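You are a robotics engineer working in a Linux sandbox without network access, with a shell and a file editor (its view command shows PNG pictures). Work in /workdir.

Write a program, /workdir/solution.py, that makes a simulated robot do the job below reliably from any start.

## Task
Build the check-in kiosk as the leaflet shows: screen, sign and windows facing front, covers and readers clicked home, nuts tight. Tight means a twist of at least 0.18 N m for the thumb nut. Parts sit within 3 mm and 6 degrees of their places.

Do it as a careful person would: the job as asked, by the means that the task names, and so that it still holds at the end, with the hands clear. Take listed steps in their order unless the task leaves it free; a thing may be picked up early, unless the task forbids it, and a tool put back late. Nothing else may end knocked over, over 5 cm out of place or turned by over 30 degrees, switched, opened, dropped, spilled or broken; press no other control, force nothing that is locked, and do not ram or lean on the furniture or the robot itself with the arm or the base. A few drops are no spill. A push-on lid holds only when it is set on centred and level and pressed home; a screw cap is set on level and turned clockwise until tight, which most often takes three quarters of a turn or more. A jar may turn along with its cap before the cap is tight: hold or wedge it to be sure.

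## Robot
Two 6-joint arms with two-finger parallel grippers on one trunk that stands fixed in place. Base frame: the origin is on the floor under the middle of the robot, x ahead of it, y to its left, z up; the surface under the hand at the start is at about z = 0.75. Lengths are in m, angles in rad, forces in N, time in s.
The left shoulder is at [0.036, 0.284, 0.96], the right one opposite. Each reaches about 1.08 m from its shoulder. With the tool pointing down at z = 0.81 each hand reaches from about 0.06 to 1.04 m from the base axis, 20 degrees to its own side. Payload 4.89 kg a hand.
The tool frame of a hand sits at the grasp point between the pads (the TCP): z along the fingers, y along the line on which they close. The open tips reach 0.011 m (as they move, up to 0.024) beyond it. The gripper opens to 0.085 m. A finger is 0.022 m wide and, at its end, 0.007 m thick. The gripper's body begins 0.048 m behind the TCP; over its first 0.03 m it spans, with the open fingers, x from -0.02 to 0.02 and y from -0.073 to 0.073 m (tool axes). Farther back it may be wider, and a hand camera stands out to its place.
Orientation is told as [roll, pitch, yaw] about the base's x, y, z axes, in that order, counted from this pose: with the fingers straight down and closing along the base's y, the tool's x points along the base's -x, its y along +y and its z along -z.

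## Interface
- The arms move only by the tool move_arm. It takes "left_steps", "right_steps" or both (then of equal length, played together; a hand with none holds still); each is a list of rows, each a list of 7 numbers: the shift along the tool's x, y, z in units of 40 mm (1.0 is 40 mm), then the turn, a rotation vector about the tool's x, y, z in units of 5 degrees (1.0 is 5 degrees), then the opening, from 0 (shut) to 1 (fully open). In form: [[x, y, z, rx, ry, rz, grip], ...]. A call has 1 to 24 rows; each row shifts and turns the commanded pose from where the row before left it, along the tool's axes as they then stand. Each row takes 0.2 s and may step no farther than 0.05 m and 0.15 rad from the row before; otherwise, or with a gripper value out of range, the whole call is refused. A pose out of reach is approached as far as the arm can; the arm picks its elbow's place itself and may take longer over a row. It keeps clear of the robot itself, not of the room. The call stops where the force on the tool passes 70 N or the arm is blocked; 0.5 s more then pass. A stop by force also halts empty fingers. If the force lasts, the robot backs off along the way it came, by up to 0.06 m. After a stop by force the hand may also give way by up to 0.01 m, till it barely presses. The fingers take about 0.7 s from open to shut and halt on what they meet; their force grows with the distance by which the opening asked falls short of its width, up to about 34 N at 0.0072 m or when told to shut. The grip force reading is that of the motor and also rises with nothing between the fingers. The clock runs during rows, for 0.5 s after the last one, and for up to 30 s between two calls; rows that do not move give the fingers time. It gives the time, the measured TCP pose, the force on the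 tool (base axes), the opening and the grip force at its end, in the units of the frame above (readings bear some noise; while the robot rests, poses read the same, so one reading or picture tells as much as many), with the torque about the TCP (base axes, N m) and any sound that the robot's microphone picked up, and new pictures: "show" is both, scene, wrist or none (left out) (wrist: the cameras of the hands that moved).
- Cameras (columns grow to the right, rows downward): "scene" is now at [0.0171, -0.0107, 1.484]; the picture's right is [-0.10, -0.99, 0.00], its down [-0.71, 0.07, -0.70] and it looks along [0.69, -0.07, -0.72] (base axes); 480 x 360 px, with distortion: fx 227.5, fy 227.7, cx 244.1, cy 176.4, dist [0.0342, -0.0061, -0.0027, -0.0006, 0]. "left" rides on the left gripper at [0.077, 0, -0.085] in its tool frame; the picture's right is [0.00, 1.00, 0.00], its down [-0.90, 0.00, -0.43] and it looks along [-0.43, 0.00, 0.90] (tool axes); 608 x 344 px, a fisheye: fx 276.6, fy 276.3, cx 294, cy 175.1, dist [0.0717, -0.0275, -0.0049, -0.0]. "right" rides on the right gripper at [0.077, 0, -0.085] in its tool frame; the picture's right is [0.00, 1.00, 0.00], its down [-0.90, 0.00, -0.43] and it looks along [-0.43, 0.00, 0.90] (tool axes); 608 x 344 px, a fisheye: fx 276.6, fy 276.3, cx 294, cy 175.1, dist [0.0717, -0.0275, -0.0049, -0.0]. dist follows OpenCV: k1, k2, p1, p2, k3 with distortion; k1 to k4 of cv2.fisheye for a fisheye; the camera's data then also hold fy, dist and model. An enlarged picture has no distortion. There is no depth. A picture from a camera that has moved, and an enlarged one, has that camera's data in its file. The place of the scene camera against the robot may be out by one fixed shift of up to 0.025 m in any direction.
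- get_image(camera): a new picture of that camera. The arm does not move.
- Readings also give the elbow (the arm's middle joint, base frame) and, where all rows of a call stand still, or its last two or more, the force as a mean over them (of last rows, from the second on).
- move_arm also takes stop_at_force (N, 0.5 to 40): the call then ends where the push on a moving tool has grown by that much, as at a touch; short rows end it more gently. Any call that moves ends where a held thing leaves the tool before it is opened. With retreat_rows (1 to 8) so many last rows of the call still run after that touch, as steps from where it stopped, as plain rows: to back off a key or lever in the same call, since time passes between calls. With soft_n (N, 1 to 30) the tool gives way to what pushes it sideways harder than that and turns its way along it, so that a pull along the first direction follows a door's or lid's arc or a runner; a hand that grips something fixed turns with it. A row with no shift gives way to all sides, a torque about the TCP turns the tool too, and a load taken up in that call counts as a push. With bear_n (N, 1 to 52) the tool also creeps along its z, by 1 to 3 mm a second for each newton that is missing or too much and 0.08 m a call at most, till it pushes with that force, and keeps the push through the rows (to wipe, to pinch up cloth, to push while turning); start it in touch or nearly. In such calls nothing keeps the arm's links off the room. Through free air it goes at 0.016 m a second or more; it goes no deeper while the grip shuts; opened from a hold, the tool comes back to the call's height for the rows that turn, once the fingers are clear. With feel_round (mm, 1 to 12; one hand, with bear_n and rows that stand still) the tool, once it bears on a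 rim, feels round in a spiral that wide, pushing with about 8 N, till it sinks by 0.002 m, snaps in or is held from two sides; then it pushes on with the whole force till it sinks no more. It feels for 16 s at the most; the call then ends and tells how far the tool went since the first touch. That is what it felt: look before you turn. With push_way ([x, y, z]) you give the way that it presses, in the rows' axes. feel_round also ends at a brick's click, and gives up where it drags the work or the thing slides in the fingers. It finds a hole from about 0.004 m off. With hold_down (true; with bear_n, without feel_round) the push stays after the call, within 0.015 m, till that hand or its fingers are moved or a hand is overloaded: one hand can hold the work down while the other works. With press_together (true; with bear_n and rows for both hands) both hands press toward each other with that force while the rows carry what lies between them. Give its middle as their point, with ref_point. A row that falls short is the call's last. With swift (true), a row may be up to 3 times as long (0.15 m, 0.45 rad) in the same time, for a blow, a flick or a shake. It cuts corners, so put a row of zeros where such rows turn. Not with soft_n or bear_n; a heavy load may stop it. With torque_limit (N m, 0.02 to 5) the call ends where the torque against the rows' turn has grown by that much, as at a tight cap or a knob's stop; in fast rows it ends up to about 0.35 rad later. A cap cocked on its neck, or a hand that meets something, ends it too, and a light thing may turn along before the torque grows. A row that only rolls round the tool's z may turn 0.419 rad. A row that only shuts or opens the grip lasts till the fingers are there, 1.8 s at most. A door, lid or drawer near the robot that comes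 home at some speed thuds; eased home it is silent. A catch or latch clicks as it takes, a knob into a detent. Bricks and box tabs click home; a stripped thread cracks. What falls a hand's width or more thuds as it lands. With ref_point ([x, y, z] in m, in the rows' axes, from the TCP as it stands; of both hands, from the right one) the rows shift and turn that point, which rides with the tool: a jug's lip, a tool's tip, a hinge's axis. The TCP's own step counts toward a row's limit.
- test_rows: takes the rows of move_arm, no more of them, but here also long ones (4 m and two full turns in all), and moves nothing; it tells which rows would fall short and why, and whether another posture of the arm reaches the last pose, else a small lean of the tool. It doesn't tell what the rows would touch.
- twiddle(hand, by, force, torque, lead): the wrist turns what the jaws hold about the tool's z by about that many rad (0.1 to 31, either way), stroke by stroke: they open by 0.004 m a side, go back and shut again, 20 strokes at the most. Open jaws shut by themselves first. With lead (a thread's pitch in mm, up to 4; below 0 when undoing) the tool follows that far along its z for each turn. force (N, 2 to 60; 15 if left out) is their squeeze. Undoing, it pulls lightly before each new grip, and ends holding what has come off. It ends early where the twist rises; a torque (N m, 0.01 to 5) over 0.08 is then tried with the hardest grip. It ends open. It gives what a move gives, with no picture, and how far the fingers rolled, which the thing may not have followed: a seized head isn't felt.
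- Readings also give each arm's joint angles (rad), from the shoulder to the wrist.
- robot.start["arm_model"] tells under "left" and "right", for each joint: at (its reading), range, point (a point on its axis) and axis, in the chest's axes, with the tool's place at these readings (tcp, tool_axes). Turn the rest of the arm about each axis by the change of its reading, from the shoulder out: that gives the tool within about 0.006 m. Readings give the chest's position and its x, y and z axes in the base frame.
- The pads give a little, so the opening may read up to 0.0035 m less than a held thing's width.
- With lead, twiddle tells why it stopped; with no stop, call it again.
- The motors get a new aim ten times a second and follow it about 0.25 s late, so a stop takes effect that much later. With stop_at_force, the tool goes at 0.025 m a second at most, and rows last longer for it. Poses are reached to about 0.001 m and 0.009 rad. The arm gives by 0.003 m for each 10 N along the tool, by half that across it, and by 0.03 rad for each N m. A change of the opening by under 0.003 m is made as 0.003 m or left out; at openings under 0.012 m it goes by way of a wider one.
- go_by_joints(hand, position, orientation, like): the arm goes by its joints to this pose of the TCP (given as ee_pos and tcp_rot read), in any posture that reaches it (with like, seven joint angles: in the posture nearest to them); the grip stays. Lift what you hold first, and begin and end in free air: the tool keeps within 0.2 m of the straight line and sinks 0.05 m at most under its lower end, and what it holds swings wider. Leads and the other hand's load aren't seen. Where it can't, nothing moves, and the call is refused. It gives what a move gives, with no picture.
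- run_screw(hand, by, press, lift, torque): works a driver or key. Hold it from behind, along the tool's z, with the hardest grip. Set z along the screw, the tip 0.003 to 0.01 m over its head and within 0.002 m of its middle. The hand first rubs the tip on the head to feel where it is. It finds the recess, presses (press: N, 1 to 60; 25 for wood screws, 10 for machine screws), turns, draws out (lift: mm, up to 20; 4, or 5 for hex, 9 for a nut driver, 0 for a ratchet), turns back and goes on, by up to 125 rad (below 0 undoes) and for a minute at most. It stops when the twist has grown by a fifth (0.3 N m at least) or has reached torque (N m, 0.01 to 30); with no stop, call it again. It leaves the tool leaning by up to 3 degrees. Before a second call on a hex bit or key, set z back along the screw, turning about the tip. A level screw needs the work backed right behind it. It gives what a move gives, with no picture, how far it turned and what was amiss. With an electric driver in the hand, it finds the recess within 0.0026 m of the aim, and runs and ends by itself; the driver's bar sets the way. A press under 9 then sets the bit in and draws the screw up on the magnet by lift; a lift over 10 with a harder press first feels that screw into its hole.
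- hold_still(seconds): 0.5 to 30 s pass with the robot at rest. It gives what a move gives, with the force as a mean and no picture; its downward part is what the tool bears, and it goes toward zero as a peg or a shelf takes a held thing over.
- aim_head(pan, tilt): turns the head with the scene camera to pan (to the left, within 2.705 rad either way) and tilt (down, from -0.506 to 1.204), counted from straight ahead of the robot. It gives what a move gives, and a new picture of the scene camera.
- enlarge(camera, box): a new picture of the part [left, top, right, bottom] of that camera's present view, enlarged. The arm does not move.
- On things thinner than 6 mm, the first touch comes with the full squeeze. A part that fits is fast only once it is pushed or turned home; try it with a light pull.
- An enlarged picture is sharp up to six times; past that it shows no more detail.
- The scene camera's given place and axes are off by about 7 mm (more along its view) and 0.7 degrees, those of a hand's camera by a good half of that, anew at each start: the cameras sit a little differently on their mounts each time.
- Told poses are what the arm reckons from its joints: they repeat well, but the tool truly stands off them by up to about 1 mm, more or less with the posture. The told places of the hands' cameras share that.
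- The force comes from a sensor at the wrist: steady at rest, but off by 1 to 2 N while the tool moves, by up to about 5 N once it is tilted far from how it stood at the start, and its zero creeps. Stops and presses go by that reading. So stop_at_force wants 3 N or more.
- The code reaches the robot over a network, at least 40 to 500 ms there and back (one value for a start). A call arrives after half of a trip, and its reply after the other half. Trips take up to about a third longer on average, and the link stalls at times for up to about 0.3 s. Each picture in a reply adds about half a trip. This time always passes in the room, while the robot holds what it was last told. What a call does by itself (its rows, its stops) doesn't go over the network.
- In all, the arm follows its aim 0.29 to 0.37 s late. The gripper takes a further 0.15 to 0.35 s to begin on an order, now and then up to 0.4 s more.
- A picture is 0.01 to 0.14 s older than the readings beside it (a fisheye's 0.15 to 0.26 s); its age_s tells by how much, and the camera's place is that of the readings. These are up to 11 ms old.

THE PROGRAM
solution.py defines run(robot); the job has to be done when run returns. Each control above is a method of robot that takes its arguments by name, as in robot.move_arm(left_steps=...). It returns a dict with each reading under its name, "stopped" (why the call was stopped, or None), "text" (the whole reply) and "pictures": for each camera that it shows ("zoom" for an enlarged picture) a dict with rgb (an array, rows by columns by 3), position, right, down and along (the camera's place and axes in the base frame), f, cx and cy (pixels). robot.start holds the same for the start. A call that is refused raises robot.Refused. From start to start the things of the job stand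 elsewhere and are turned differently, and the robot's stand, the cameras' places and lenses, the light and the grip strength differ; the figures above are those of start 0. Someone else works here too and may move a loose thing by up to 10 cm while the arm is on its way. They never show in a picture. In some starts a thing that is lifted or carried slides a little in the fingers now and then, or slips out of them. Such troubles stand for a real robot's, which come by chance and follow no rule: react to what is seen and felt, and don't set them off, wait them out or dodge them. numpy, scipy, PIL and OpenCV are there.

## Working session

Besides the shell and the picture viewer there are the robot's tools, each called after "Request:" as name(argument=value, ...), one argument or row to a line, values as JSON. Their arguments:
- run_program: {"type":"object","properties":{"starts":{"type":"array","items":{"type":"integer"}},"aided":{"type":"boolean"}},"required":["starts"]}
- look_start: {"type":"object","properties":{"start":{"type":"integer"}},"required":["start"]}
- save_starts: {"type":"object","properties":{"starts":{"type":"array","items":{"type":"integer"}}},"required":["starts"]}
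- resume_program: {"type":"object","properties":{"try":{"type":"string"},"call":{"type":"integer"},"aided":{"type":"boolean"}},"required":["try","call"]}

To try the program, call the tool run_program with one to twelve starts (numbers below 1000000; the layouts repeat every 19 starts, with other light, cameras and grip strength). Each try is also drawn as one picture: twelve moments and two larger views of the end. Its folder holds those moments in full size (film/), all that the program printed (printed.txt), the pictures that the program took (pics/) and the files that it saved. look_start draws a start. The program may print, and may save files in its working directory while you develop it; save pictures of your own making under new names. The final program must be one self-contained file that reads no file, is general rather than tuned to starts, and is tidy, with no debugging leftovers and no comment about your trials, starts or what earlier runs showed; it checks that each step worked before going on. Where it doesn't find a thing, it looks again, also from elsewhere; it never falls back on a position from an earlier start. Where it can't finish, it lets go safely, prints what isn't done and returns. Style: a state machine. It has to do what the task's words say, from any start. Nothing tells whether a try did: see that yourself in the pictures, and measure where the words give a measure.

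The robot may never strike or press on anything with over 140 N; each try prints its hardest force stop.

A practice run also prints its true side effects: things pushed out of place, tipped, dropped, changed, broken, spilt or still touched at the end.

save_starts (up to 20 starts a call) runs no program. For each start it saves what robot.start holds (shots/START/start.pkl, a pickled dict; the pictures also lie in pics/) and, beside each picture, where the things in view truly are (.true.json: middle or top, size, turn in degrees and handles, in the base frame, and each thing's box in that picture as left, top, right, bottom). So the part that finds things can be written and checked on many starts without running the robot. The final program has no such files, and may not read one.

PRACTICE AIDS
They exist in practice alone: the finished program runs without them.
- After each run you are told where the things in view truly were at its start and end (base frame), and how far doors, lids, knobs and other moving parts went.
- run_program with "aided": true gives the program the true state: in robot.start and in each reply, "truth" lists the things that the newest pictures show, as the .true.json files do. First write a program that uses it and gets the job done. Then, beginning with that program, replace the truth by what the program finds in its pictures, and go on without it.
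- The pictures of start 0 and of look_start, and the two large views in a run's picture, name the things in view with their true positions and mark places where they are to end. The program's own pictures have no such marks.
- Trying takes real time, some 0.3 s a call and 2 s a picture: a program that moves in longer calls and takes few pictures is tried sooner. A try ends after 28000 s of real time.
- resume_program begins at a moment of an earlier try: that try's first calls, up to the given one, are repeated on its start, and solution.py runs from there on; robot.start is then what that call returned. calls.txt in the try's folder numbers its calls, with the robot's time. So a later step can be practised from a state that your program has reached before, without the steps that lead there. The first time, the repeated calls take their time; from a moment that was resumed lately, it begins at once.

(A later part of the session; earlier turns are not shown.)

```bash
cd /workdir; sed -n 320,338p src/g_task.py; cat src/f_plan.py
```

```text
    def approach(self):
        arm, thing, move = self.arm, self.thing, self.move
        shape, others = thing.kind.shape, self.bench.obstacles(thing)
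        if not self.travel(arm, self.above_pick()):
            return State.LOOK
        arm.open(move.width + move.start.opening)
        views = [arm.look(thing.middle, norm(shape.size) / 2 + 0.015)]
        T = settle(thing.kind, thing.pose, self.views + views, others)
        if agreement(shape, T, views, others)[0] < 0.3:
            return State.LOOK
        move.pick = T @ inv(thing.pose) @ move.pick
        thing.pose = T
        return State.GRASP

    def grasp(self):
        arm, thing, move = self.arm, self.thing, self.move
        arm.go(self.above_pick(), rest=0)
        if arm.go(move.pick, step=0.005, stop_at_force=6)["stopped"]:
            arm.go(shifted(arm.tool, way_up(arm.tool) * 2 * MM))


# ---------------------------------------------------------------- planning grasps and moves

STEEPEST = np.radians(62)
RISE = 0.045
MARGIN = 0.025
BACK_OFF = 0.06
MAKESHIFT = 1.5
RUN_UP = 0.004
LOW_THINGS = TABLE + 0.075
WAYS_OUT = [0.008 * unit(way) for way in itertools.product((0, -1, 1), (0, -1, 1), (1, 0)) if any(way)]


def way_up(tool):
    """The direction nearest to straight up in which a thing slides out from between the pads."""
    return unit(Z - tool[2, 1] * tool[:3, 1])


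@functools.cache
def grasps(kind):
    """Tool poses in the part's own frame, with the width between the pads and how poor the hold is."""
    pad = np.mgrid[-10:11:2, 0:1, -36:0:2].reshape(3, -1).T * MM
    solids, seen, found = kind.shape.solids, set(), []
    for (along, height, axis, width, makeshift), sign in itertools.product(kind.grips, (1, -1)):
        y, width, centre = sign * axis, width * MM, np.array([along, 0, height]) * MM
        palm, holds = hand_boxes(width + 6 * MM), []
        for degrees in np.arange(0, 360, 15 if along else 7.5):
            z = rot(y * np.radians(degrees)) @ (Y if axis[2] else -Z)
            axes = np.c_[np.cross(y, z), y, z]
            twins = {tuple(np.round(S @ pose(centre, axes), 3).ravel() + 0) for S in kind.same}
            if twins & seen:
                continue
            seen |= twins
            for aside, bite in itertools.product((0, -5, 5, -10, 10, -16, 16), (13, 9, 5, 2, -1, -4)):
                tips = pose(centre + axes @ (aside * MM, 0, bite * MM), axes)
                touching = min((solids.depth(apply(tips, pad + side * (width / 2 - 1.5 * MM))).max(1) > 0).sum()
                               for side in (Y, -Y))
                tool = tips @ pose(-tip_reach(width) * Z)
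                if touching > 12 and palm.at(tool).clearance(solids, 0.01) > 2 * MM:
                    holds.append((touching, tool, width, 25 / touching + 0.03 * abs(aside) + MAKESHIFT * makeshift))
        enough = min(28, 0.35 * max((hold[0] for hold in holds), default=0))
        found += [hold[1:] for hold in holds if hold[0] >= enough]
    return tuple(np.array(column) for column in zip(*found))


class Stop:
    """One end of a move: a pose of the part, and what it costs each hand to hold it there.

    The hand comes and goes along the way up; it needs that much rise, and opens by that much.
    """

    def __init__(self, kind, T, obstacles, rise=RISE, opening=0.012, steepest=STEEPEST, poorest=np.inf):
        self.kind, self.pose, self.rise, self.opening = kind, T, rise, opening
        self.obstacles = obstacles
        tools, self.widths, self.poorness = grasps(kind)
        self.tools = T @ kind.same[:, None] @ tools
        tilt = np.arccos(np.clip(-self.tools[..., 2, 2], -1, 1))
        level = np.abs(self.tools[..., 2, 1]) < 0.72
        usable = (tilt <= steepest) & level & (self.poorness < poorest)
        self.tilt_cost = np.where(usable, 0.8 * tilt + tilt ** 2, np.inf)
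        self.least = self.tilt_cost.min(0)
        self.known = {}

    def rule_out(self, fumbles):
        """Drops the tool poses that are much like two of those that have failed."""
        y, z, place = (self.tools[..., :3, k] for k in (1, 2, 3))
        failures = sum((np.abs(y @ T[:3, 1]) > 0.9) & (z @ T[:3, 2] > 0.95) & (norm(place - T[:3, 3], axis=2) < 0.02)
                       for T in fumbles)
        self.tilt_cost = np.where(failures > 1, np.inf, self.tilt_cost)
        self.least = self.tilt_cost.min(0)

    def hold(self, arm, n):
        """The cost of holding the part here with grasp n, and the tool's pose for it."""
        if (arm, n) not in self.known:
            options = []
            for s in np.flatnonzero(np.isfinite(self.tilt_cost[:, n])):
                tool = self.tools[s, n]
                ends = [arm.joints(T) for T in (tool, shifted(tool, way_up(tool) * self.rise))]
                if all(joints and abs(joints["roll"]) < ROLL_LIMIT for joints in ends):
                    strain = 8 * max(max(joints["stretch"] for joints in ends) - 0.77, 0)
                    options.append((self.tilt_cost[s, n] + strain + 0.02 * ends[0]["roll"] ** 2, s))
            best = (np.inf, None)
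            for cost, s in sorted(options):
                if cost < best[0]:
                    cost += self._crowding(arm, self.tools[s, n], self.widths[n])
                    best = min(best, (cost, self.tools[s, n]), key=lambda entry: entry[0])
            self.known[arm, n] = best
        return self.known[arm, n]

    def choices(self, arm):
        """The best hold of each sort, as its cost, its grasp and the tool's pose in the part's frame."""
        best = {}
        for n in np.argsort(self.poorness + self.least)[:np.isfinite(self.least).sum()]:
            tool = grasps(self.kind)[0][n]
            sort = (*np.round(2 * tool[:3, 1:3].ravel()), round(tool[0, 3] / 0.012))
            if sort not in best:
                cost, tool = self.hold(arm, n)
                if tool is not None:
                    best[sort] = cost + self.poorness[n], n, inv(self.pose) @ tool
        return list(best.values())

    def easiest(self, arms):
        """Works out what each grasp truly costs at the least; gives that of the best one."""
        for n in np.flatnonzero(np.isfinite(self.least)):
            self.least[n] = min(self.hold(arm, n)[0] for arm in arms)
        return (self.least + self.poorness).min()

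    def _crowding(self, arm, tool, width):
        hand = hand_boxes(width + self.opening)
        tips = np.arange(len(hand)) < 8
        room = 0.01
        for height in np.arange(0, self.rise, 0.012):
            boxes = hand.at(shifted(tool, way_up(tool) * height))
            room = min(room, boxes[~tips].clearance(self.obstacles, 0.01),
                       boxes[tips].clearance(self.obstacles, 0.01) + 3 * MM)
            if room < 4 * MM:
                return np.inf
        if arm.link_boxes(tool).clearance(self.obstacles + arm.other.body(arm.other.parked)) < 0.01:
            return np.inf
        return 0.8 * (1 - room / 0.01) ** 2 / 0.36


class Move:
    """One hand's carrying of a part from one stop to another; in a sequel the other hand takes it on."""

    def __init__(self, cost, arm, n, start, end, sequel=None):
        self.cost, self.arm, self.n, self.start, self.end, self.sequel = cost, arm, n, start, end, sequel
        self.width = start.widths[n]
        self.pick, self.put = start.hold(arm, n)[1], end.hold(arm, n)[1]


def best_move(start, end, arms, patience=1500):
    poorness = start.poorness
    bounds = poorness + start.least + end.least
    best = None
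    for n in np.argsort(bounds)[:patience]:
        for arm, reluctance in zip(arms, (0, 0.25)):
            limit = best.cost - 0.02 if best else np.inf
            if bounds[n] >= limit:
                return best
            if bounds[n] + reluctance >= limit:
                continue
            cost = poorness[n] + reluctance + end.hold(arm, n)[0]
            if cost + start.least[n] < limit and cost + start.hold(arm, n)[0] < limit:
                best = Move(cost + start.hold(arm, n)[0], arm, n, start, end)
    return best


def backed_off(tool, by=BACK_OFF):
    return tool @ pose(-by * Z)


def share(shape, tools, widths):
    """Whether two hands can hold a part together like this, and each let go of it and draw back."""
    if not 0.8 < angle(tools[0][:3, 2], tools[1][:3, 2]) < 2.7:
        return False
    for (own, width), (other, its_width) in itertools.permutations(zip(tools, widths)):
        hand, holding = hand_boxes(width + 0.016), hand_boxes(its_width).at(other)
        for by in np.linspace(0, BACK_OFF, 5):
            leaving = hand.at(backed_off(own, by))
            if leaving.clearance(holding, 0.01) < 7 * MM or leaving.clearance(shape.solids, 0.01) < 3 * MM:
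                return False
    return True


def meeting(shape, arms, tools, obstacles, base):
    """The cost and the part's pose where two hands that share it like this come together most easily."""
    down, across = unit(tools[0][:3, 2] + tools[1][:3, 2]), unit(tools[0][:3, 2] - tools[1][:3, 2])
    inward = Y * arms[0].mirror[1]
    level = np.c_[np.cross(-Z, inward), inward, -Z] @ np.c_[np.cross(down, across), across, down].T
    options = []
    for x, y, z, yaw, lean, tip in itertools.product((-0.06, -0.12), (0, -0.19, 0.19), (0.14, 0.22, 0.3),
                                                     (0, -0.6, 0.6), (0, -0.4), (0, -0.35, 0.35)):
        axes = rot(Z * yaw) @ rot(Y * lean) @ rot(X * tip) @ level
        cost = (abs(yaw) + abs(lean) + abs(tip)) / 3 + 2 * (z - x - 0.2)
        options.append((cost, pose(base[:3, 3] + (x, y, z) - axes @ shape.mid, axes)))
    for cost, T in sorted(options, key=lambda option: option[0]):
        ends = [(arm, T @ tool) for arm, tool in zip(arms, tools)]
        if all(arm.reaches(at, -0.2) and arm.reaches(backed_off(at), -0.2) for arm, at in ends):
            bodies = [arm.body(at, FULL_OPEN) for arm, at in ends]
            room = [(bodies[0] + bodies[1] + shape.solids.at(T)).clearance(obstacles, 0.05)]
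            room += [arm.link_boxes(at).clearance(body, 0.05) for (arm, at), body in zip(ends, bodies[::-1])]
            if min(room) > 0.04:
                return cost, T
    return np.inf, None


def best_handover(start, end, arms, base):
    """Two moves that meet in the air, where one hand takes the part from the other."""
    kind, pairs, best = start.kind, [], None
    for giver, reluctance in zip(arms, (0, 0.25)):
        for (cost, n, give), (more, m, take) in itertools.product(start.choices(giver), end.choices(giver.other)):
            pairs += [(cost + 2 * more + reluctance, giver, n, m, (give, S @ take)) for S in kind.same]
    for cost, giver, n, m, tools in sorted(pairs, key=lambda pair: pair[0]):
        if best and cost > best.cost - 0.4:
            break
        if share(kind.shape, tools, start.widths[[n, m]]):
            more, T = meeting(kind.shape, (giver, giver.other), tools, start.obstacles, base)
            if cost + more < (best.cost if best else np.inf):
                air = Stop(kind, T, start.obstacles, rise=0)
                air.known = {(giver, n): (0, T @ tools[0]), (giver.other, m): (0, T @ tools[1])}
                best = Move(cost + more, giver, n, start, air, Move(0, giver.other, m, air, end))
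    return best


def free_spots(bench, thing):
    """Places on the boards with room round them, the roomiest and nearest first."""
    standing = bench.obstacles(thing).above(TABLE + BOARD + 4 * MM)
    grid = np.mgrid[-75:76:15, -105:106:15, 20:21].reshape(3, -1).T * MM
    spots = []
    for board in bench.boards:
        points = apply(board.pose, grid)
        room = np.minimum(-standing.depth(points).max(1), 0.11)
        merit = room - 0.05 * norm(points - thing.middle, axis=1)
        for _ in range(2):
            k = merit.argmax()
            spots.append((merit[k], (*points[k, :2], 0)))
            merit[norm(points - points[k], axis=1) < 0.06] = -1
    return [spot for _, spot in sorted(spots, reverse=True)]


def layovers(bench, thing, rests):
    """For each free spot, the stops at which the part rests there on one of these sides."""
    kind, others = thing.kind, bench.obstacles(thing)
    for spot in free_spots(bench, thing):
        poses = [shifted(turned(Z, yaw) @ kind.resting(R, TABLE + BOARD), spot)
                 for R in rests for yaw in range(0, 360, 45)]
        yield [Stop(kind, T, others) for T in poses
               if kind.shape.solids.at(shifted(T, 0.01 * Z)).clearance(others) > 0.008]


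def seat(bench, thing, place, shift=0 * Z):
    """The stop at which a part is fitted, with the kiosk where it is or so far from there."""
    base = shifted(bench.base, shift)
    others = bench.obstacles(thing, kiosk=False) + bench.kiosk.solids.at(base)
    return Stop(thing.kind, base @ place.pose, others, place.depth + 0.025, 0.007,
                0.02 if thing.kind is NUT else STEEPEST, MAKESHIFT)


def plan_move(bench, thing, goal, arms):
    """The next move toward the goal, and whether it is the last: straight there, or to where it is gripped anew."""
    kind, others = thing.kind, bench.obstacles(thing)
    half_in = norm((thing.middle - apply(goal.pose, kind.shape.mid))[:2]) < 0.01
    start = Stop(kind, thing.pose, others, max(RISE, goal.rise * half_in), 0.007 if half_in else 0.012)
    start.rule_out(thing.fumbles)
    direct = best_move(start, goal, arms, 500)
    if not direct and goal.easiest(arms) + start.easiest(arms) == np.inf:
        return None, False
    if direct := direct or best_move(start, goal, arms):
        return direct, True
    for stops in layovers(bench, thing, [R for R in kind.rests() if kind.steady(R)]):
        firsts = [move for stop in stops if (move := best_move(start, stop, arms, 150))]
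        lasts = {stop: move for stop in stops if (move := best_move(stop, goal, arms, 150))}
        routes = [(move.cost + lasts[move.end].cost, move) for move in firsts if move.end in lasts]
        if not routes:
            routes = [(move.cost + between.cost + last.cost, move) for move in firsts for last in lasts.values()
                      if (between := best_move(move.end, last.start, arms, 30))]
        if routes:
            return min(routes, key=lambda route: route[0])[1], False
    return best_handover(start, goal, arms, bench.base), False


def plan_aside(bench, thing, move):
    """A move with the same hold that takes the part back, or if it came through the air, to a free spot."""
    stops = [move.start] if move.start.rise else itertools.chain(*layovers(bench, thing, [np.eye(3)]))
    stop = next((stop for stop in stops if stop.hold(move.arm, move.n)[1] is not None), move.end)
    return Move(0, move.arm, move.n, move.start, stop)


def free_shifts(bench, thing):
    """Shifts of a part over the table that at most graze other things."""
    boxes = thing.boxes
    standing = bench.obstacles(thing).above(boxes.corners()[:, 2].min() + 3 * MM)
    tightest = min(boxes.clearance(standing), 2 * MM) - MM
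    length = unit(thing.pose[:3, thing.kind.shape.size.argmax()] * (1, 1, 0) + MM * X)
    for way in (rot(Z * k * np.pi / 8) @ length for k in range(16)):
        if tightest < -6 * MM or any(way @ jam > 0.9 for jam in thing.jams):
            continue
        for far in np.arange(0.01, 0.15, 0.01):
            safe = bench.inland(thing.middle + way * far) > min(bench.inland(thing.middle), 0.01)
            if not safe or boxes.at(pose(way * far)).clearance(standing) < tightest - 0.03 * far:
                break
            yield way * far


def pushes(bench, thing):
    """Shifts of a hemmed-in part or of a neighbour, those first that make most room for a grip on it."""
    flat = Stop(thing.kind, levelled(thing.kind.shape, thing.pose), Boxes(), steepest=0.6)
    holds = np.argwhere(np.isfinite(flat.tilt_cost))
    hands = [hand_boxes(flat.widths[n] + 0.016).at(flat.tools[s, n]) for s, n in holds[::len(holds) // 60 + 1]]

    def freedom(mover, shift):
        before, mover.pose = mover.pose, shifted(mover.pose, shift)
        others, mover.pose = bench.obstacles(thing), before
        return sum(hand.at(pose(shift * (mover is thing))).clearance(others, 0.01) > 4 * MM for hand in hands)

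    now, found = freedom(thing, 0 * Z), []
    for mover in [thing] + bench.neighbours(thing):
        for shift in free_shifts(bench, mover):
            gain = freedom(mover, shift) - now
            found += [(np.sqrt(gain / len(hands)) - 2 * norm(shift), mover, shift)] if gain > 0 else []
    return [entry[1:] for entry in sorted(found, key=lambda entry: -entry[0])]


def fingers_behind(boxes, points, shift, arms, others, riders=Boxes()):
    """A hand, and its pose with the shut fingers just behind the boxes, to push them through one of these points.

    The riders move along with the boxes.
    """
    hand, way = hand_boxes(0), unit(shift)
    stroke = [(by, others + riders) for by in np.linspace(RISE * Z, 0 * Z, 3)]
    stroke += [(by, others) for by in np.linspace(0 * Z, shift + RUN_UP * way, 8)]
    for lean, point, turn in itertools.product((0, 0.4, -0.4), points, QUARTER_TURNS):
        axes = rot(np.cross(Z, way) * lean) @ np.c_[way, np.cross(way, Z), -Z] @ turn
        first = pose(point, axes) @ pose(-tip_reach(0) * Z)
        while (room := hand.at(first).clearance(boxes)) < RUN_UP:
            first = shifted(first, way * min(room - RUN_UP, -MM))
        for arm in arms:
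            poses = ((shifted(first, by), obstacles) for by, obstacles in stroke)
            if all(arm.reaches(T, -0.1) and arm.body(T, 0).clearance(obstacles) > MM for T, obstacles in poses):
                return arm, first
    return None


def plan_push(bench, thing, arms):
    """The part to push, its shift, the hand for it and where that hand begins."""
    for mover, shift in pushes(bench, thing)[:80]:
        heights = mover.boxes.corners()[:, 2]
        points = [(*mover.middle[:2], z) + aside * MM * np.cross(Z, unit(shift)) for aside in (0, 3, -3)
                  for z in (heights.min() + 2.5 * MM, mover.middle[2] - 4 * MM, heights.max() - 7 * MM)]
        if found := fingers_behind(mover.boxes, points, shift, arms, bench.obstacles(mover)):
            return mover, shift, *found
    return None


def plan_drag(bench, thing, place, arms):
    """A short shift of the kiosk that brings a place within reach, the hand for it and where that hand begins."""
    kiosk, plate, others = bench.kiosk.solids.at(bench.base), BASE.body.at(bench.base), bench.obstacles(kiosk=False)
    options = []
    for turn, far in itertools.product(QUARTER_TURNS, (0.025, 0.04)):
        shift = bench.base[:3, :3] @ turn @ X * far
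        if kiosk.at(pose(shift)).clearance(others.above(TABLE + MM)) > 2 * MM:
            cost = seat(bench, thing, place, shift).easiest(arms)
            options += [(cost, shift)] * bool(cost < np.inf)
    for _, shift in sorted(options, key=lambda option: option[0]):
        if found := fingers_behind(plate, plate.mid + [0 * Z, 2 * MM * Z], shift, arms, others, kiosk):
            return shift, *found
    return None


def plan_path(arm, goal, obstacles, load):
    """Corners of a free way from where the hand is to the goal: out of the crowd, across, and in."""
    hand = hand_boxes(arm.width) + load
    obstacles += arm.other.body()

    def room(T):
        return (hand.at(T) + arm.link_boxes(T)).clearance(obstacles) if arm.reaches(T, 0.05) else -1

    def way_out(T, toward):
        corners, last = [T], None
        for _ in range(25):
            if room(T) > MARGIN and hand.at(T).corners()[:, 2].min() > LOW_THINGS:
                break
            way = max(WAYS_OUT, key=lambda way: room(shifted(T, way)) + way @ (0.25 * Z + 0.1 * toward))
            T = shifted(T, way)
            corners, last = corners[:len(corners) - (way is last)] + [T], way
        return corners

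    def raised(T, height, least):
        T = shifted(T, Z * (height - T[2, 3]))
        toward = unit((arm.shoulder - T[:3, 3]) * (1, 1, 0))
        for pull in np.arange(least, 0.25, 0.01):
            if arm.reaches(shifted(T, toward * pull)):
                break
        return shifted(T, toward * pull)

    inward = unit((arm.shoulder - arm.tool[:3, 3]) * (1, 1, 0))
    eased = (shifted(arm.tool, inward * pull) @ turned(Z, roll) for pull in (0, 0.01, 0.03) for roll in (0, 8, -8))
    first = next((T for T in eased if arm.reaches(T, 0.05)), arm.tool)
    ahead = unit((goal[:3, 3] - first[:3, 3]) * (1, 1, 0)) * bool(len(load))
    out, back = way_out(first, ahead), way_out(goal, -ahead)[::-1]
    start, end = out[-1], back[0]
    heights = np.arange(max(start[2, 3], end[2, 3]), 1.24, 0.025)
    routes = [[]] + [[raised(start, height, 0), raised(end, height, 0)] for height in heights]
    routes += [[raised(start, height, 0), raised(start, height, pull), raised(end, height, pull),
                raised(end, height, 0)] for pull in (0.06, 0.14) for height in heights]
    for margin, route in itertools.product((0.8 * MARGIN, 0.3 * MARGIN), routes):
        legs = (arm.line(A, B, 0.015) for A, B in zip([start] + route, route + [end]))
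        if all(room(T) > margin for leg in legs for T in leg):
            return out[np.allclose(first, arm.tool):] + route + back
    return None


def viewpoints(arm, target, sides, obstacles):
    """Free tool poses whose camera sees the target from these sides, in their order."""
    hand, now = hand_boxes(FULL_OPEN), arm.joints(arm.tool)
    ray = CAMERA[:3, :3] @ (0, -np.sin(0.2), np.cos(0.2))
    obstacles += arm.other.body()
    for side, distance in itertools.product(sides, (0.23, 0.3, 0.37)):
        eye, options = target + side * distance, []
        for yaw in np.radians(np.arange(0, 360, 30)):
            axes = rot(Z * yaw) @ FINGERS_DOWN
            axes = rot(swing(axes @ ray, -side)) @ axes
            T = pose(eye - axes @ CAMERA[:3, 3], axes)
            if arm.reaches(T, -0.1):
                roll = arm.joints(T)["roll"] - (now["roll"] if now else 0)
                options.append((angle(axes[:, 2], -Z) + 0.15 * abs(roll), T))
        for cost, T in sorted(options, key=lambda option: option[0]):
            if cost < 1.3 and (hand.at(T) + arm.link_boxes(T)).clearance(obstacles, 0.04) > 0.03:
                yield T
                break


def open_sides(arm, target, radius, side, obstacles):
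    """Directions from the target that nothing screens: that side first, then ever nearer to overhead."""
    easiest = unit(unit((arm.shoulder - target) * (1, 1, 0)) * 0.4 + Z)
    screens = obstacles[obstacles.depth(target[None])[0] < -radius / 4]
    sides = (unit(unit(side) * (1 - blend) + easiest * blend) for blend in (0, 0.25, 0.5, 0.75))
    return [side for side in sides if not screens.hide(target[None], target + 0.25 * side).any()] + [easiest]


def telling_sides(shape, T, tool, screens):
    """Directions from a held part, those first from which a second camera tells best how it has slid."""
    middle, (x, y, z) = apply(T, shape.mid), tool[:3, :3].T

    def knowledge(eye):
        points, along, _ = shape.outline(apply(inv(T), eye))
        points, along = apply(T, points), along @ T[:3, :3].T
        way = unit(np.cross(along, points - eye))
        J = np.c_[way @ x, way @ z, np.cross(points - middle, way) @ y * 2 / norm(shape.size)]
        J = J[~screens.hide(points, eye).any(1)]
        return J.T @ J

    own = knowledge(apply(tool, CAMERA[:3, 3]))
    sides = [unit(rot(Z * k * np.pi / 8) @ X + rise * Z) for k in range(16) for rise in (0.45, 0.8, 1.3)]
    return sorted(sides, key=lambda side: -np.linalg.eigvalsh(0.3 * own + knowledge(middle + 0.27 * side))[0])
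```

```bash
cd /workdir; cat src/e_bench.py src/d_arm.py dev/dbg.py dev/ld.py
```

```text
# ---------------------------------------------------------------- what stands on the table

WORK_AREA = (0.3, -0.8), (1.12, 0.7)
GLIMPSED, SEEN, WELL_SEEN = 0.33, 0.42, 0.6


class Thing:
    """A part or a board.

    fumbles: the tool poses that failed to grip it. jams: the ways in which it could not be pushed.
    felt: whether the pads have told on which side it lies.
    """

    def __init__(self, kind, T):
        self.kind, self.pose = kind, T
        self.fumbles, self.jams, self.felt = [], [], False

    @property
    def radius(self):
        """How much a picture of it has to take in."""
        return norm(self.kind.shape.size) / 2 + 0.025

    @property
    def boxes(self):
        return self.kind.shape.solids.at(self.pose)

    @property
    def middle(self):
        return apply(self.pose, self.kind.shape.mid)


class Bench:
    """The base with what is fitted to it, the loose parts, and the fixtures round them."""

    def __init__(self):
        self.base = None
        self.fitted = []
        self.kiosk = BASE.shape
        self.loose = []
        self.boards = []
        self.safe_ground = None
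        self.fixtures = Boxes((0.9, 0, TABLE - 0.2), (0.7, 1.0, 0.2))

    def add_fitted(self, place):
        self.fitted.append(place)
        self.kiosk = Shape(BASE.shape.spacing).join(BASE.shape, np.eye(4))
        for fitted in self.fitted:
            self.kiosk.join(fitted.kind.shape, fitted.pose)
        self.kiosk.done()

    def obstacles(self, without=None, racks=True, kiosk=True):
        boxes = self.fixtures + (self.kiosk.solids.at(self.base) if kiosk and self.base is not None else Boxes())
        for thing in self.loose + self.boards * racks:
            if thing is not without:
                boxes += thing.boxes
        return boxes

    def mark_ground(self):
        """Takes the ground between the things, as they stand now, for table."""
        corners = self.obstacles()[len(self.fixtures):].corners()
        self.safe_ground = cv2.convexHull(corners[:, :2].astype(np.float32))

    def inland(self, point):
        """How far inside of that ground a point lies."""
        return cv2.pointPolygonTest(self.safe_ground, (float(point[0]), float(point[1])), True)

    def missing(self, kind):
        wanted = sum(place.kind is kind for place in LEAFLET_STEPS if place not in self.fitted)
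        return wanted - sum(thing.kind is kind for thing in self.loose)

    def spot(self, kind, groups, relief, count, tries, before=()):
        """Up to so many new things of a kind, from the likeliest places that nothing known takes up.

        What earlier views, from before the thing went astray, bear out as well counts for little.
        """
        known, found = self.obstacles(), []
        taken = self.obstacles(racks=False)
        for poses in groups:
            free = (T for _, T in relief.search(kind, poses, 300) if kind.shape.solids.at(T).clearance(taken) > -0.012)
            found += [examine(kind, T, relief.views, known) for T in itertools.islice(free, tries)]
        found = [(score - 0.7 * likelihood(kind, T, before, known), T) for score, T in found if score > GLIMPSED]
        things = []
        for novelty, T in sorted(found, key=lambda entry: -entry[0]):
            thing = Thing(kind, T)
            if novelty > 0.6 * GLIMPSED and len(things) < count and thing.boxes.clearance(taken) > -5 * MM:
                things.append(thing)
                taken += thing.boxes
        return things

    def neighbours(self, thing):
        return [other for other in self.loose if other is not thing and other.boxes.clearance(thing.boxes) < 0.025]

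    def refit(self, thing, views):
        """Follows a part that may have been jostled, if the views show it well."""
        others = self.obstacles(thing)
        T = locate(thing.kind, thing.pose, views, others)
        if likelihood(thing.kind, T, views, others) > WELL_SEEN and gap(T, thing.pose)[1] < 0.8:
            thing.pose = T

    def spot_parts(self, relief):
        """Adds the parts that are still wanted but not known."""
        for kind in LOOSE_KINDS:
            if self.missing(kind) > 0:
                any_side = kind in (PACK, BLOCK, HOLDER, ORANGE_READER, ROLL)
                self.loose += self.spot(kind, [kind.stances(any_side)], relief, self.missing(kind), 12 if any_side else 4)

    def spot_leaflet(self, views):
        """Adds the leaflet, which leans back somewhere behind the base, to the fixtures."""
        shape, stance = LEAFLET.shape, LEAFLET.resting(rot(X * np.radians(-30)), TABLE + 4 * MM)
        relief = Relief(views, (self.base[0, 3] + 0.1, WORK_AREA[0][1]), np.add(WORK_AREA[1], (0.1, 0)))
        poses = [fit(shape, T, views, (12, 8, 5, 3), weight=ON_TOP)
                 for _, T in relief.search(LEAFLET, [stance], 16, range(-130, -50))]
        best = max(poses, key=lambda T: agreement(shape, T, views)[0])
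        self.fixtures += shape.solids.at(best).grown((0.03, 0.01, 0.01))

    def spot_boards(self, relief):
        """Follows each board from a part that stands in one of its racks, or else looks for the board itself."""
        for kind, racked, at in BOARDS:
            poses = [pose((*thing.pose[:2, 3], TABLE), rot(Z * heading(thing.pose)) @ turn) @ pose(np.multiply(at, -MM))
                     for thing in self.loose if thing.kind is racked and abs(thing.pose[2, 2]) > 0.95 for turn in HALF_TURN]
            if not poses:
                poses = [T for _, T in relief.search(kind, [kind.resting(np.eye(3))], 16)
                         if all(gap(T, board.pose)[0] > kind.shape.size[0] for board in self.boards)]
            others = self.obstacles()
            poses = [fit(kind.shape, T, relief.views, (6, 4, 3, 2), others, ON_TOP) for T in poses]
            poses.sort(key=lambda T: -agreement(kind.shape, T, relief.views, others)[0])
            self.boards += [Thing(kind, T) for T in poses[:1]]


# ---------------------------------------------------------------- the arms

FULL_OPEN = 0.085
UPPER_ARM, FOREARM, WRIST_SIDE, WRIST_LINK, HAND = 0.425, 0.392, 0.134, 0.1, 0.242
ROLL_LIMIT = 2.98


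def tip_reach(width):
    """How far the fingertips stand beyond the TCP at this opening."""
    return np.sqrt(0.0575 ** 2 - (width / 2 - 0.0055) ** 2) - 0.033


def finger_boxes(width):
    half, tip = width / 2, tip_reach(width)
    rows = [((0, half + 0.004, tip - 0.0055), (0.011, 0.004, 0.0055)),
            ((0, half + 0.0075, tip - 0.0245), (0.011, 0.0075, 0.0135)),
            ((0, half + 0.016, tip - 0.052), (0.019, 0.016, 0.014)),
            ((0, 0.033 + half / 8, -0.07), (0.02, 0.033 + half / 8, 0.026))]
    mids = np.array([m for m, _ in rows])
    return Boxes(np.r_[mids, mids * (1, -1, 1)], [h for _, h in rows] * 2)


def bar(start, end, radius, side):
    along = unit(end - start)
    side = unit(side - along * (side @ along))
    return Boxes((start + end) / 2, (radius, radius, norm(end - start) / 2),
                 np.c_[side, np.cross(along, side), along][None])


HAND_BOXES = (Boxes([(0, 0, -0.17), (-0.04, 0, -0.1)], [(0.04, 0.04, 0.08), (0.014, 0.02, 0.025)])
              + Boxes((0, 0, -0.015), (0.016, 0.016, 0.016)).at(CAMERA)
              + bar(np.array([0.03, 0, -0.12]), np.array([0.08, 0, -0.1]), 0.008, Y))


def hand_boxes(width):
    return finger_boxes(width) + HAND_BOXES


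class Arm:
    """One arm: its kinematics, its latest readings and its camera."""

    def __init__(self, robot, side):
        self.robot, self.side = robot, side
        self.mirror = np.array([1.0, 1.0 if side == "right" else -1.0, 1.0])
        first_joint = robot.start["arm_model"][side]["point"][0]
        self.shoulder = np.add(robot.start["chest position"], first_joint)
        self.lens = robot.start["pictures"][side]
        self.camera = Camera()
        self.parked = pose(np.array([0.36, -0.56, 1.12]) * self.mirror, FINGERS_DOWN)
        self.grip = 1.0
        self.heard = ""
        self.other = None
        self.read(robot.start)

    def read(self, reply):
        turn = Rotation.from_euler("xyz", reply[self.side + "_tcp_rot"]).as_matrix()
        self.tool = pose(reply[self.side + "_ee_pos"], turn @ FINGERS_DOWN)
        self.force = np.array(reply.get(self.side + "_mean force", reply[self.side + "_ft_force"]))
        self.width = reply[self.side + "_grip_width"]

    def joints(self, T):
        """The elbow-up posture for a tool pose, or None where there is none."""
        x, z = T[:3, 0] * self.mirror, T[:3, 2] * self.mirror
        wrist = (T[:3, 3] - self.shoulder) * self.mirror - HAND * z
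        out = np.hypot(wrist[0], wrist[1])
        if out < 0.25:
            return None
        pan = np.arctan2(wrist[1], wrist[0]) - np.arcsin(WRIST_SIDE / out)
        ahead, side = np.array([np.cos(pan), np.sin(pan), 0]), np.array([-np.sin(pan), np.cos(pan), 0])
        link = unit(np.cross(z, side))
        end = wrist - WRIST_LINK * link - WRIST_SIDE * side
        stretch = norm(end)
        if not 0.25 < stretch < UPPER_ARM + FOREARM - 0.006 or abs(z @ side) > 0.93:
            return None
        bend = np.arccos((UPPER_ARM ** 2 + stretch ** 2 - FOREARM ** 2) / (2 * UPPER_ARM * stretch))
        rise = np.arctan2(end[2], end @ ahead) + bend
        elbow = UPPER_ARM * (np.cos(rise) * ahead + np.sin(rise) * Z)
        roll = np.arctan2(-x @ np.cross(z, link), -x @ link) * self.mirror[1]
        points = np.array([elbow, end, wrist]) * self.mirror + self.shoulder
        return dict(roll=roll, stretch=stretch, points=points, side=side * self.mirror,
                    link=link * self.mirror)

    def reaches(self, T, slack=0.0):
        joints = self.joints(T)
        return joints is not None and abs(joints["roll"]) < ROLL_LIMIT + slack

    def link_boxes(self, T):
        joints = self.joints(T)
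        if joints is None:
            return Boxes()
        (elbow, end, wrist), side, link = joints["points"], joints["side"], joints["link"]
        return (bar(self.shoulder + 0.138 * side, elbow + 0.138 * side, 0.06, side)
                + bar(elbow - 0.06 * side, elbow + 0.2 * side, 0.06, Z)
                + bar(elbow, end, 0.048, side)
                + bar(end - 0.06 * side, end + 0.1 * side, 0.042, link)
                + bar(wrist - 0.16 * link, wrist, 0.042, side)
                + bar(wrist - 0.06 * T[:3, 2], wrist + 0.05 * T[:3, 2], 0.042, link))

    def body(self, T=None, width=None):
        T = self.tool if T is None else T
        return hand_boxes(self.width if width is None else width).at(T) + self.link_boxes(T)

    def line(self, A, B, step=0.045):
        """Poses from A to B, rolling the way round that the wrist's range allows."""
        lean = swing(A[:3, 2], B[:3, 2])
        twist = rotvec((rot(lean) @ A[:3, :3]).T @ B[:3, :3])[2]
        first, last = self.joints(A), self.joints(B)
        if first and last:
            twist += 2 * np.pi * np.round((last["roll"] - first["roll"] - twist) / (2 * np.pi))
        way = B[:3, 3] - A[:3, 3]
        count = int(np.ceil(max(norm(way) / step, np.hypot(norm(lean), twist) / 0.135, 1)))
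        return [pose(A[:3, 3] + way * s, rot(lean * s) @ A[:3, :3] @ rot(Z * twist * s))
                for s in np.arange(1, count + 1) / count]

    def call(self, name, **arguments):
        reply = getattr(self.robot, name)(**arguments)
        self.read(reply)
        self.other.read(reply)
        self.heard += reply.get("heard") or ""
        return reply

    def play(self, path, **options):
        """Runs through the poses, from where the tool now is; ends early at a stop."""
        rows = []
        for A, B in zip([self.tool] + path, path):
            step = inv(A) @ B
            row = [*step[:3, 3] / 0.04, *np.degrees(rotvec(step[:3, :3])) / 5, self.grip]
            rows.append([round(float(v), 5) for v in row])
        for start in range(0, len(rows), 24):
            reply = self.call("move_arm", **{self.side + "_steps": rows[start:start + 24]}, **options)
            if reply["stopped"]:
                break
        return reply

    def go(self, *poses, step=0.045, rest=2, **options):
        path = []
        for A, B in zip((self.tool,) + poses, poses):
            path += [A] * bool(path) + self.line(A, B, step)
        return self.play(path + [path[-1]] * rest, **options)

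    def open(self, width):
        """Sets the opening, unless it is so already."""
        grip = float(np.clip(width / FULL_OPEN, 0, 1))
        if grip != self.grip:
            self.grip = grip
            self.play([self.tool] * 3)

    def aim(self, target, distance, yaw, lean, above=0.15):
        """The tool pose whose camera sees the target along a ray leaning from straight down."""
        ray = CAMERA[:3, :3] @ (0, -np.sin(above), np.cos(above))
        axes = rot(Z * yaw) @ FINGERS_DOWN @ rot(Y * (np.arctan2(-ray[0], ray[2]) - lean))
        return pose(target - axes @ (ray * distance + CAMERA[:3, 3]), axes)

    def look(self, target, radius):
        """An enlarged picture of the ball round the target."""
        local = apply(inv(self.tool @ self.camera.mount), target)
        off = angle(local, Z)
        bent = off * (1 + sum(k * off ** (2 * i + 2) for i, k in enumerate(self.lens["dist"][:4])))
        middle = np.array([self.lens["cx"], self.lens["cy"]]) + self.lens["f"] * bent * unit(local[:2])
        size = np.array(self.lens["rgb"].shape[1::-1])
        middle = np.clip(middle, 30, size - 30)
        half = np.minimum(max(self.lens["f"] * np.arctan(radius / norm(local)), 40),
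                          np.minimum(middle, size - middle))
        box = [int(v) for v in (*(middle - half), *(middle + half))]
        picture = self.robot.enlarge(camera=self.side, box=box)["pictures"]["zoom"]
        fingers = finger_boxes(self.width).grown(0.002).at(self.tool)
        return View(picture, self.tool, self.camera, fingers + self.other.body())


# ---- development harness
import pickle, os, time, io, sys, traceback
np.set_printoptions(precision=3, suppress=True, linewidth=220)
G = globals()
def log(*a):
    print(*a, file=open('log.txt', 'a'))
def _ids():
    ids = {id(v): ('g', k) for k, v in G.items() if isinstance(v, (Kind,)) or (isinstance(v, type) and v.__module__ == __name__)}
    ids.update({id(p): ('p', i) for i, p in enumerate(LEAFLET_STEPS)})
    ids.update({id(b[0]): ('b', i) for i, b in enumerate(BOARDS)})
    ids.update({id(s): ('s', s.name) for s in State})
    return ids
def dump(obj, f):
    ids = _ids()
    class P(pickle.Pickler):
        def persistent_id(self, o):
            if isinstance(o, Proxy): return ('r', 0)
            if isinstance(o, View): return ('v', o.file, o.camera.side)
            return ids.get(id(o))
    P(open(f, 'wb')).dump(obj)
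def load(f, robot=None):
    pend = []
    class U(pickle.Unpickler):
        def persistent_load(self, k):
            if k[0] == 'v':
                v = loadview(k[1]); pend.append((v, k[2])); return v
            return {'g': lambda: G[k[1]], 'p': lambda: LEAFLET_STEPS[k[1]], 'b': lambda: BOARDS[k[1]][0], 's': lambda: State.__members__.get(k[1], State.DONE), 'r': lambda: robot}[k[0]]()
    job, state = U(open(f, 'rb')).load()
    if 'first_views' not in job.__dict__:
        d = os.path.dirname(os.path.dirname(f)) + '/vw/'; job.first_views = [loadview(d + '%d.pkl' % n) for n in sorted(int(x[:-4]) for x in os.listdir(d))[:32] if n < 110]
        pend += [(v, v.camera.side) for v in job.first_views]
    if job.bench.boards and job.bench.__dict__.get('safe_ground') is None: job.bench.mark_ground()
    for t in job.bench.loose + [job.thing] * (job.thing is not None): t.__dict__.setdefault('fumbles', []); t.__dict__.setdefault('felt', False); t.__dict__.setdefault('jams', [])
    for v, side in pend: v.camera = [a for a in job.arms if a.side == side][0].camera
    return job, state
def loadview(f):
    d = pickle.load(open(f, 'rb')); c = Camera(); c.mount, c.plate, c.side = d['mount'], d['plate'], d['side']
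    d['rgb'] = cv2.imdecode(d['png'], 1)
    v = View(d, d['tool'], c, Boxes(*d['fingers'])); v.file = f; v.truth = d.get('truth'); return v
class Proxy:
    def __init__(s, robot, n=0): s.r, s.n, s.start, s.truth, s.t, s.state = robot, n, robot.start, None, 0, None; s.Refused = robot.Refused
    def __getattr__(s, name):
        def f(**k):
            r = getattr(s.r, name)(**k); s.n += 1; s.truth = r.get('truth') or s.truth; s.t = r.get('t', s.t)
            open('texts.txt', 'a').write('#%d %s %s\n%s\n' % (s.n, name, {a: (b if 'steps' not in a else len(b)) for a, b in k.items()}, r['text']))
            if name != 'enlarge':
                side = k.get('hand') or ('left' if 'left_steps' in k else 'right')
                if s.state in VERBOSE or r['stopped'] or r.get('heard'):
                    h = job_.height() * 1e3 if job_.held is not None and job_.move is not None and s.state not in ('GRASP','CARRY','LIFT') else np.nan
                    log('    #%d %s %s h=%.1f F=%s M=%s w=%.1f %s %s' % (s.n, name[:4], ','.join('%s=%s' % (a, b) for a, b in k.items() if a in ('stop_at_force', 'bear_n', 'feel_round', 'soft_n', 'by')),
                          h + (r[side + '_ee_pos'][2] - [a for a in job_.arms if a.side == side][0].tool[2, 3]) * 1e3, np.round(r.get(side + '_mean force', r[side + '_ft_force']), 1), np.round(r[side + '_moment'], 2), r[side + '_grip_width'] * 1e3, str(r['stopped'] or '').replace('stopped in row ', '').replace('the force on the tool changed by as much as was asked; the commanded pose now lies on the row', 'TOUCH')[:60], r.get('heard') or ''))
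            return r
        return f
_look = Arm.look
def look_(self, *a, **k):
    v = _look(self, *a, **k); os.makedirs('vw', exist_ok=True); v.file = os.path.abspath('vw/%d.pkl' % self.robot.n); self.camera.side = self.side
    pickle.dump(dict(png=cv2.imencode('.png', v.rgb)[1], f=v.f, cx=v.centre[0] + .5, cy=v.centre[1] + .5, tool=v.tool, mount=self.camera.mount, plate=self.camera.plate, side=self.side,
                     fingers=(v.fingers.mid, v.fingers.half, v.fingers.axes), truth=self.robot.truth), open(v.file, 'wb'))
    audit(self, v)
    return v
TRUE = {'power pack': 'power pack', 'ballast block': 'ballast block', 'post': 'frame post', 'sill': 'tablet sill', 'tablet': 'check-in tablet', 'rail': 'frame rail', 'sign': 'header sign', 'orange reader': 'ticket scanner', 'blue reader': 'card reader'}
seen_at = {}; events = []
def audit(arm, v, held=False):
    truth = arm.robot.truth or []; job = job_
    if held:
        T = v.tool @ job.held; m = apply(T, job.thing.kind.shape.mid); ts = [t for t in truth if t['name'] == TRUE.get(job.thing.kind.name, job.thing.kind.name)]
        if ts:
            t = min(ts, key=lambda t: norm(m - t['centre'])); e = (t['centre'] - m) @ v.tool[:3, :3] * 1e3; tilt = np.degrees(np.arccos(np.clip(T[2, 2], -1, 1)))
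            if norm(e) > 2.5 or abs(tilt - t['tilt']) % 176 > 3.6:
                events.append('%d OFF %s %s tilt %d/%d' % (arm.robot.n, job.thing.kind.name, e.round(1), tilt, t['tilt'])); log('    ' + events[-1])
    for t in truth:
        name = t['name']
        if job.thing is not None and name == TRUE.get(job.thing.kind.name, job.thing.kind.name) and (arm.robot.state not in ('LOOK', 'APPROACH') or job.visits[State.GRASP]): seen_at.setdefault(name, []).append(t['centre']); continue
        if name in seen_at and min(norm(np.subtract(t['centre'], c)) for c in seen_at[name]) > .004 and len(seen_at[name]) > (name in ('ballast block', 'frame post', 'thumb nut') or 'board' in name):
            events.append('%d MOVED %s %s from %s' % (arm.robot.n, name, t['centre'], seen_at[name][-1])); log('    ' + events[-1])
        if t['centre'] not in seen_at.setdefault(name, []): seen_at[name].append(t['centre'])
Arm.look = look_
def d6(A, B):
    return '%s %s' % (np.round((B[:3, 3] - A[:3, 3]) * 1e3, 1), np.round(np.degrees(rotvec(B[:3, :3] @ A[:3, :3].T)), 1))
_follow = Job.follow
def follow_(self, views):
    was = self.held; _follow(self, views); sh = self.thing.kind.shape; o = self.bench.obstacles(self.thing); M = pose(sh.mid); tool = self.arm.tool
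    log('    follow', ' '.join('%.2f>%.2f/%d' % (agreement(sh, tool @ was, [v], o)[0], *agreement(sh, tool @ self.held, [v], o)) for v in views), d6(was @ M, self.held @ M),
        'kiosk', ' '.join('%.2f/%d' % agreement(self.bench.kiosk, self.bench.base, [v], self.load(self.arm).at(tool)) for v in views))
    audit(self.arm, views[0], True)
Job.follow = follow_
_in_place = Job.in_place
def in_place_(self):
    r = _in_place(self); M = pose(self.thing.kind.shape.mid); goal = self.bench.base @ self.place.pose
    log('    in_place', r, d6(min(goal @ self.thing.kind.same, key=lambda T: gap(T, self.thing.pose)[1]) @ M, self.thing.pose @ M)); return r
Job.in_place = in_place_
def run(robot):
    try: run_(robot)
    except Exception: print('CRASH', ''.join(traceback.format_exc().splitlines(True)[-7:])[-700:])
def run_(robot):
    global job_, RESUME, UNTIL, DROPS
    os.makedirs('st', exist_ok=True)
    if isinstance(RESUME, list):
        def off(r):
            j = load('/workdir/runs/%s/st/%d.pkl' % r[0][:2])[0]; return sum(norm(a.tool[:3, 3] - robot.start[a.side + '_ee_pos']) for a in j.arms)
        r = min(RESUME, key=off); RESUME, UNTIL = r[:2]; DROPS = r[2] if len(r) > 2 else {}
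    if RESUME:
        proxy = Proxy(robot, RESUME[1]); job, state = load('/workdir/runs/%s/st/%d.pkl' % RESUME[:2], proxy)
        if len(RESUME) > 2: state = State[RESUME[2]]
    else:
        proxy = Proxy(robot); job, state = Job(proxy), State.SURVEY
    for o, k, v in ((job, 'lost_at', None), (job, 'home', False), (job, 'free', job.arms[0].force), (job, 'sweeps', 0), (job, 'leads', []), (job, 'robot', proxy), (job, 'misfits', 0), (job.arms[0], 'heard', ''), (job.arms[1], 'heard', '')): o.__dict__.setdefault(k, v)
    if job.move is not None: job.move.__dict__.setdefault('sequel', None)
    job_ = job; t0 = time.time(); c0 = time.process_time(); trail = []
    while state is not State.DONE:
        if not os.path.exists('st/%d.pkl' % proxy.n): dump((job, state), 'st/%d.pkl' % proxy.n)
        if state is State.NEXT and len(job.bench.fitted) >= UNTIL: break
        if state.name in FORCE: state = State[FORCE.pop(state.name)]
        proxy.state = state.name; n = proxy.n; held, base = job.held, job.bench.base; thing = job.thing; was = thing.pose if thing else None
        if state is State.CARRY and job.held is not None and DROPS and job.place.kind.name in DROPS: drop(job, DROPS.pop(job.place.kind.name))
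        if state is State.CARRY and job.held is not None and job.holding() and job.place not in dropped and CHANCE:
            dropped.append(job.place); rng = np.random.default_rng([SEED, len(job.bench.fitted), int(abs(job.bench.base[1, 3]) * 1e2)])
            if rng.random() < CHANCE.get(job.place.kind.name, CHANCE['']): casual(job, rng)
        new = job.step(state); note = ''
        if state is State.NEXT and job.place: note = '==== %s t=%d real=%d cpu=%d' % (job.place.kind.name, proxy.t, time.time() - t0, time.process_time() - c0)
        if state is State.PLAN and job.move: note = '%s cost %.1f w %d tilt %d %d final %s' % (job.move.arm.side, job.move.cost, job.move.width * 1e3, *[np.degrees(angle(T[:3, 2], -Z)) for T in (job.move.pick, job.move.put)], job.final) + (' HAND' if job.move.sequel else '')
        if state in (State.LOOK, State.APPROACH) and thing and new is not State.SEARCH: note = d6(shifted(was, was[:3, :3] @ thing.kind.shape.mid), shifted(thing.pose, thing.pose[:3, :3] @ thing.kind.shape.mid))
        if state is State.SEARCH and job.thing: note = 'found %s up %s' % (job.thing.middle.round(3), job.thing.pose[2, :3])
        if base is not None and job.bench.base is not None and base is not job.bench.base: note += ' base ' + d6(base, job.bench.base)
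        log('%d %s %s' % (n, state.name, note)); trail.append(state.name[:2] if state is not State.NEXT else '\n%d %s' % (n, job.place.kind.name if job.place else ''))
        state = new
    usual = ('LO PL AP GR CA AL EN PR RE CH ', 'LO PL AP GR CA AL EN TI CH ', 'LO PL AP GR CA AL TH PR RE CH ', ' ', 'LO PL AP GR CA LA LO PL AP GR CA AL EN PR RE CH ')
    usual += tuple(u.replace('LO PL AP GR CA ', 'LO PL AP GR CA ' + r, 1) for u in usual for r in ('LO PL AP GR CA ', 'SE LO PL AP GR CA '))
    print([x for x in ' '.join(trail).split('\n') if ' '.join(w for w in x.split(' ') if w.isupper() or not w).replace('LO PL LO', 'LO').replace('GR LI CA', 'GR CA') not in usual and not x.endswith(' FI')][1:])
    print([e for e in events if 'MOVED' not in e][:16], [e for e in events if 'MOVED' in e][:4])
    print('END t=%d real=%d cpu=%d' % (proxy.t, time.time() - t0, time.process_time() - c0))
def drop(job, how):
    # lets the part go on purpose: how = (share of the way to its place, roll about its length in degrees, height or None)
    arm = job.arm; rng = np.random.default_rng(SEED + arm.robot.n); s, roll, low = how or (rng.uniform(0.15, 0.95), rng.uniform(-25, 25), None)
    job.park(arm.other); goal = job.target(job.move.end.rise)
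    p = arm.tool[:3, 3] * (1 - s) + goal[:3, 3] * s; p[0] = max(p[0], job.bench.base[0, 3] - .09)
    for z, sign in itertools.product(np.arange(low or max(arm.tool[2, 3], goal[2, 3]), 1.25, 0.02), (1, -1)):
        axes = (arm.tool if s < .5 else goal)[:3, :3]; T = pose((*p[:2], z), rot(axes @ (job.held[:3, 0] if not job.thing.kind.round else Y) * np.radians(roll * sign)) @ axes)
        if arm.reaches(T) and arm.reaches(backed_off(T)) and (hand_boxes(FULL_OPEN) + job.load(arm)).at(T).clearance(job.obstacles(arm)) > 0.012 and job.travel(arm, T): break
    arm.open(job.move.width + 0.02)
    if abs(roll) > 25 and not job.thing.kind.round: arm.go(backed_off(arm.tool) @ turned(Z, 0), step=0.03); arm.go(pose(arm.tool[:3, 3] + .05 * Z, axes))
    arm.open(0); log('    DROPPED at', arm.tool[:3, 3].round(3), s, roll)
def casual(job, rng):
    arm = job.arm; job.park(arm.other); up = way_up(job.move.pick); u = rng.random()
    if u < .6: arm.go(shifted(job.move.pick, up * max(job.move.start.rise * (u < .3), rng.uniform(0.005, 0.12))) if u < .45 else shifted(arm.tool, up * .01), step=.01)
    else:
        corners = plan_path(arm, job.target(job.move.end.rise), job.obstacles(arm), job.load(arm)) or [arm.tool]
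        path = [T for A, B in zip([arm.tool] + corners, corners) for T in arm.line(A, B, .02)]
        arm.play(path[:int(len(path) * rng.uniform(.3, 1)) + 1])
    arm.open(job.move.width + 0.02); arm.open(0); log('    DROPPED at', arm.tool[:3, 3].round(3)); events.append('drop ' + job.place.kind.name[:6])
dropped = []; CHANCE = {}; FORCE = {}
DROPS = {}; SEED = 0
RESUME = None; UNTIL = 99; VERBOSE = ('PUSH', 'DRAG', 'HAND_OVER', 'ENTER', 'PRESS', 'TIGHTEN', 'THREAD')
exec(open('/workdir/dev/lib.py').read());exec(open('/workdir/dev/dbg.py').read())
def R_(run): return glob.glob('/workdir/runs/%03d_*'%int(run))[0] if str(run).isdigit() else '/workdir/runs/'+run
def S_(run,n):
    ns=sorted(int(os.path.basename(f)[:-4]) for f in glob.glob(R_(run)+'/st/*.pkl'));return load(R_(run)+'/st/%d.pkl'%min([k for k in ns if k>=n] or [ns[-1]]))
def V_(run,a,b):
    ns=sorted(int(os.path.basename(f)[:-4]) for f in glob.glob(R_(run)+'/vw/*.pkl'));return [loadview(R_(run)+'/vw/%d.pkl'%n) for n in ns if a<=n<=b]
def show(run,a,b,size=500,cols=3,plain=False,gain=1.5):
    ims=[]
    for v in V_(run,a,b):
        n=int(os.path.basename(v.file)[:-4]);job,st=S_(run,n);items=[]
        if job.thing is not None: items.append((job.thing.kind.shape,v.tool@job.held if job.held is not None else job.thing.pose))
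        if job.bench.base is not None: items.append((job.bench.kiosk,job.bench.base))
        im=draw(v,[] if plain else items,gain,size);cv2.putText(im,str(n),(5,15),0,.5,(255,255,0));ims.append(im)
    save('a',ims,min(cols,len(ims)))
NAMES={PACK:'power pack',BLOCK:'ballast block',POST:'frame post',SILL:'tablet sill',TABLET:'check-in tablet',RAIL:'frame rail',SIGN:'header sign',ROLL:'label roll',HOLDER:'stylus holder',STYLUS:'stylus',COVER:'ballast cover',NUT:'thumb nut'}
def err(kind,T,truth):
    m=apply(T,kind.shape.mid);ts=[t for t in truth or [] if t['name']==NAMES.get(kind)];tilt=np.degrees(np.arccos(np.abs(T[2,:3]).max()))
    if not ts: return 'tilt %.1f'%tilt
    t=min(ts,key=lambda t:norm(m-t['centre']));return '%s tilt %.1f/%d yaw %.1f'%(((m-t['centre'])*1e3).round(1),tilt,t['tilt'],(np.degrees(heading(T))-t['yaw']+45)%90-45)
def states(run,name):
    ns=sorted(int(os.path.basename(f)[:-4]) for f in glob.glob(R_(run)+'/st/*.pkl'));L=[l.split() for l in open(R_(run)+('/log.txt' if os.path.exists(R_(run)+'/log.txt') else '/printed.txt')) if l[0].isdigit()]
    return [(int(a[0]),int(b[0])) for a,b in zip(L,L[1:]) if a[1]==name]
```

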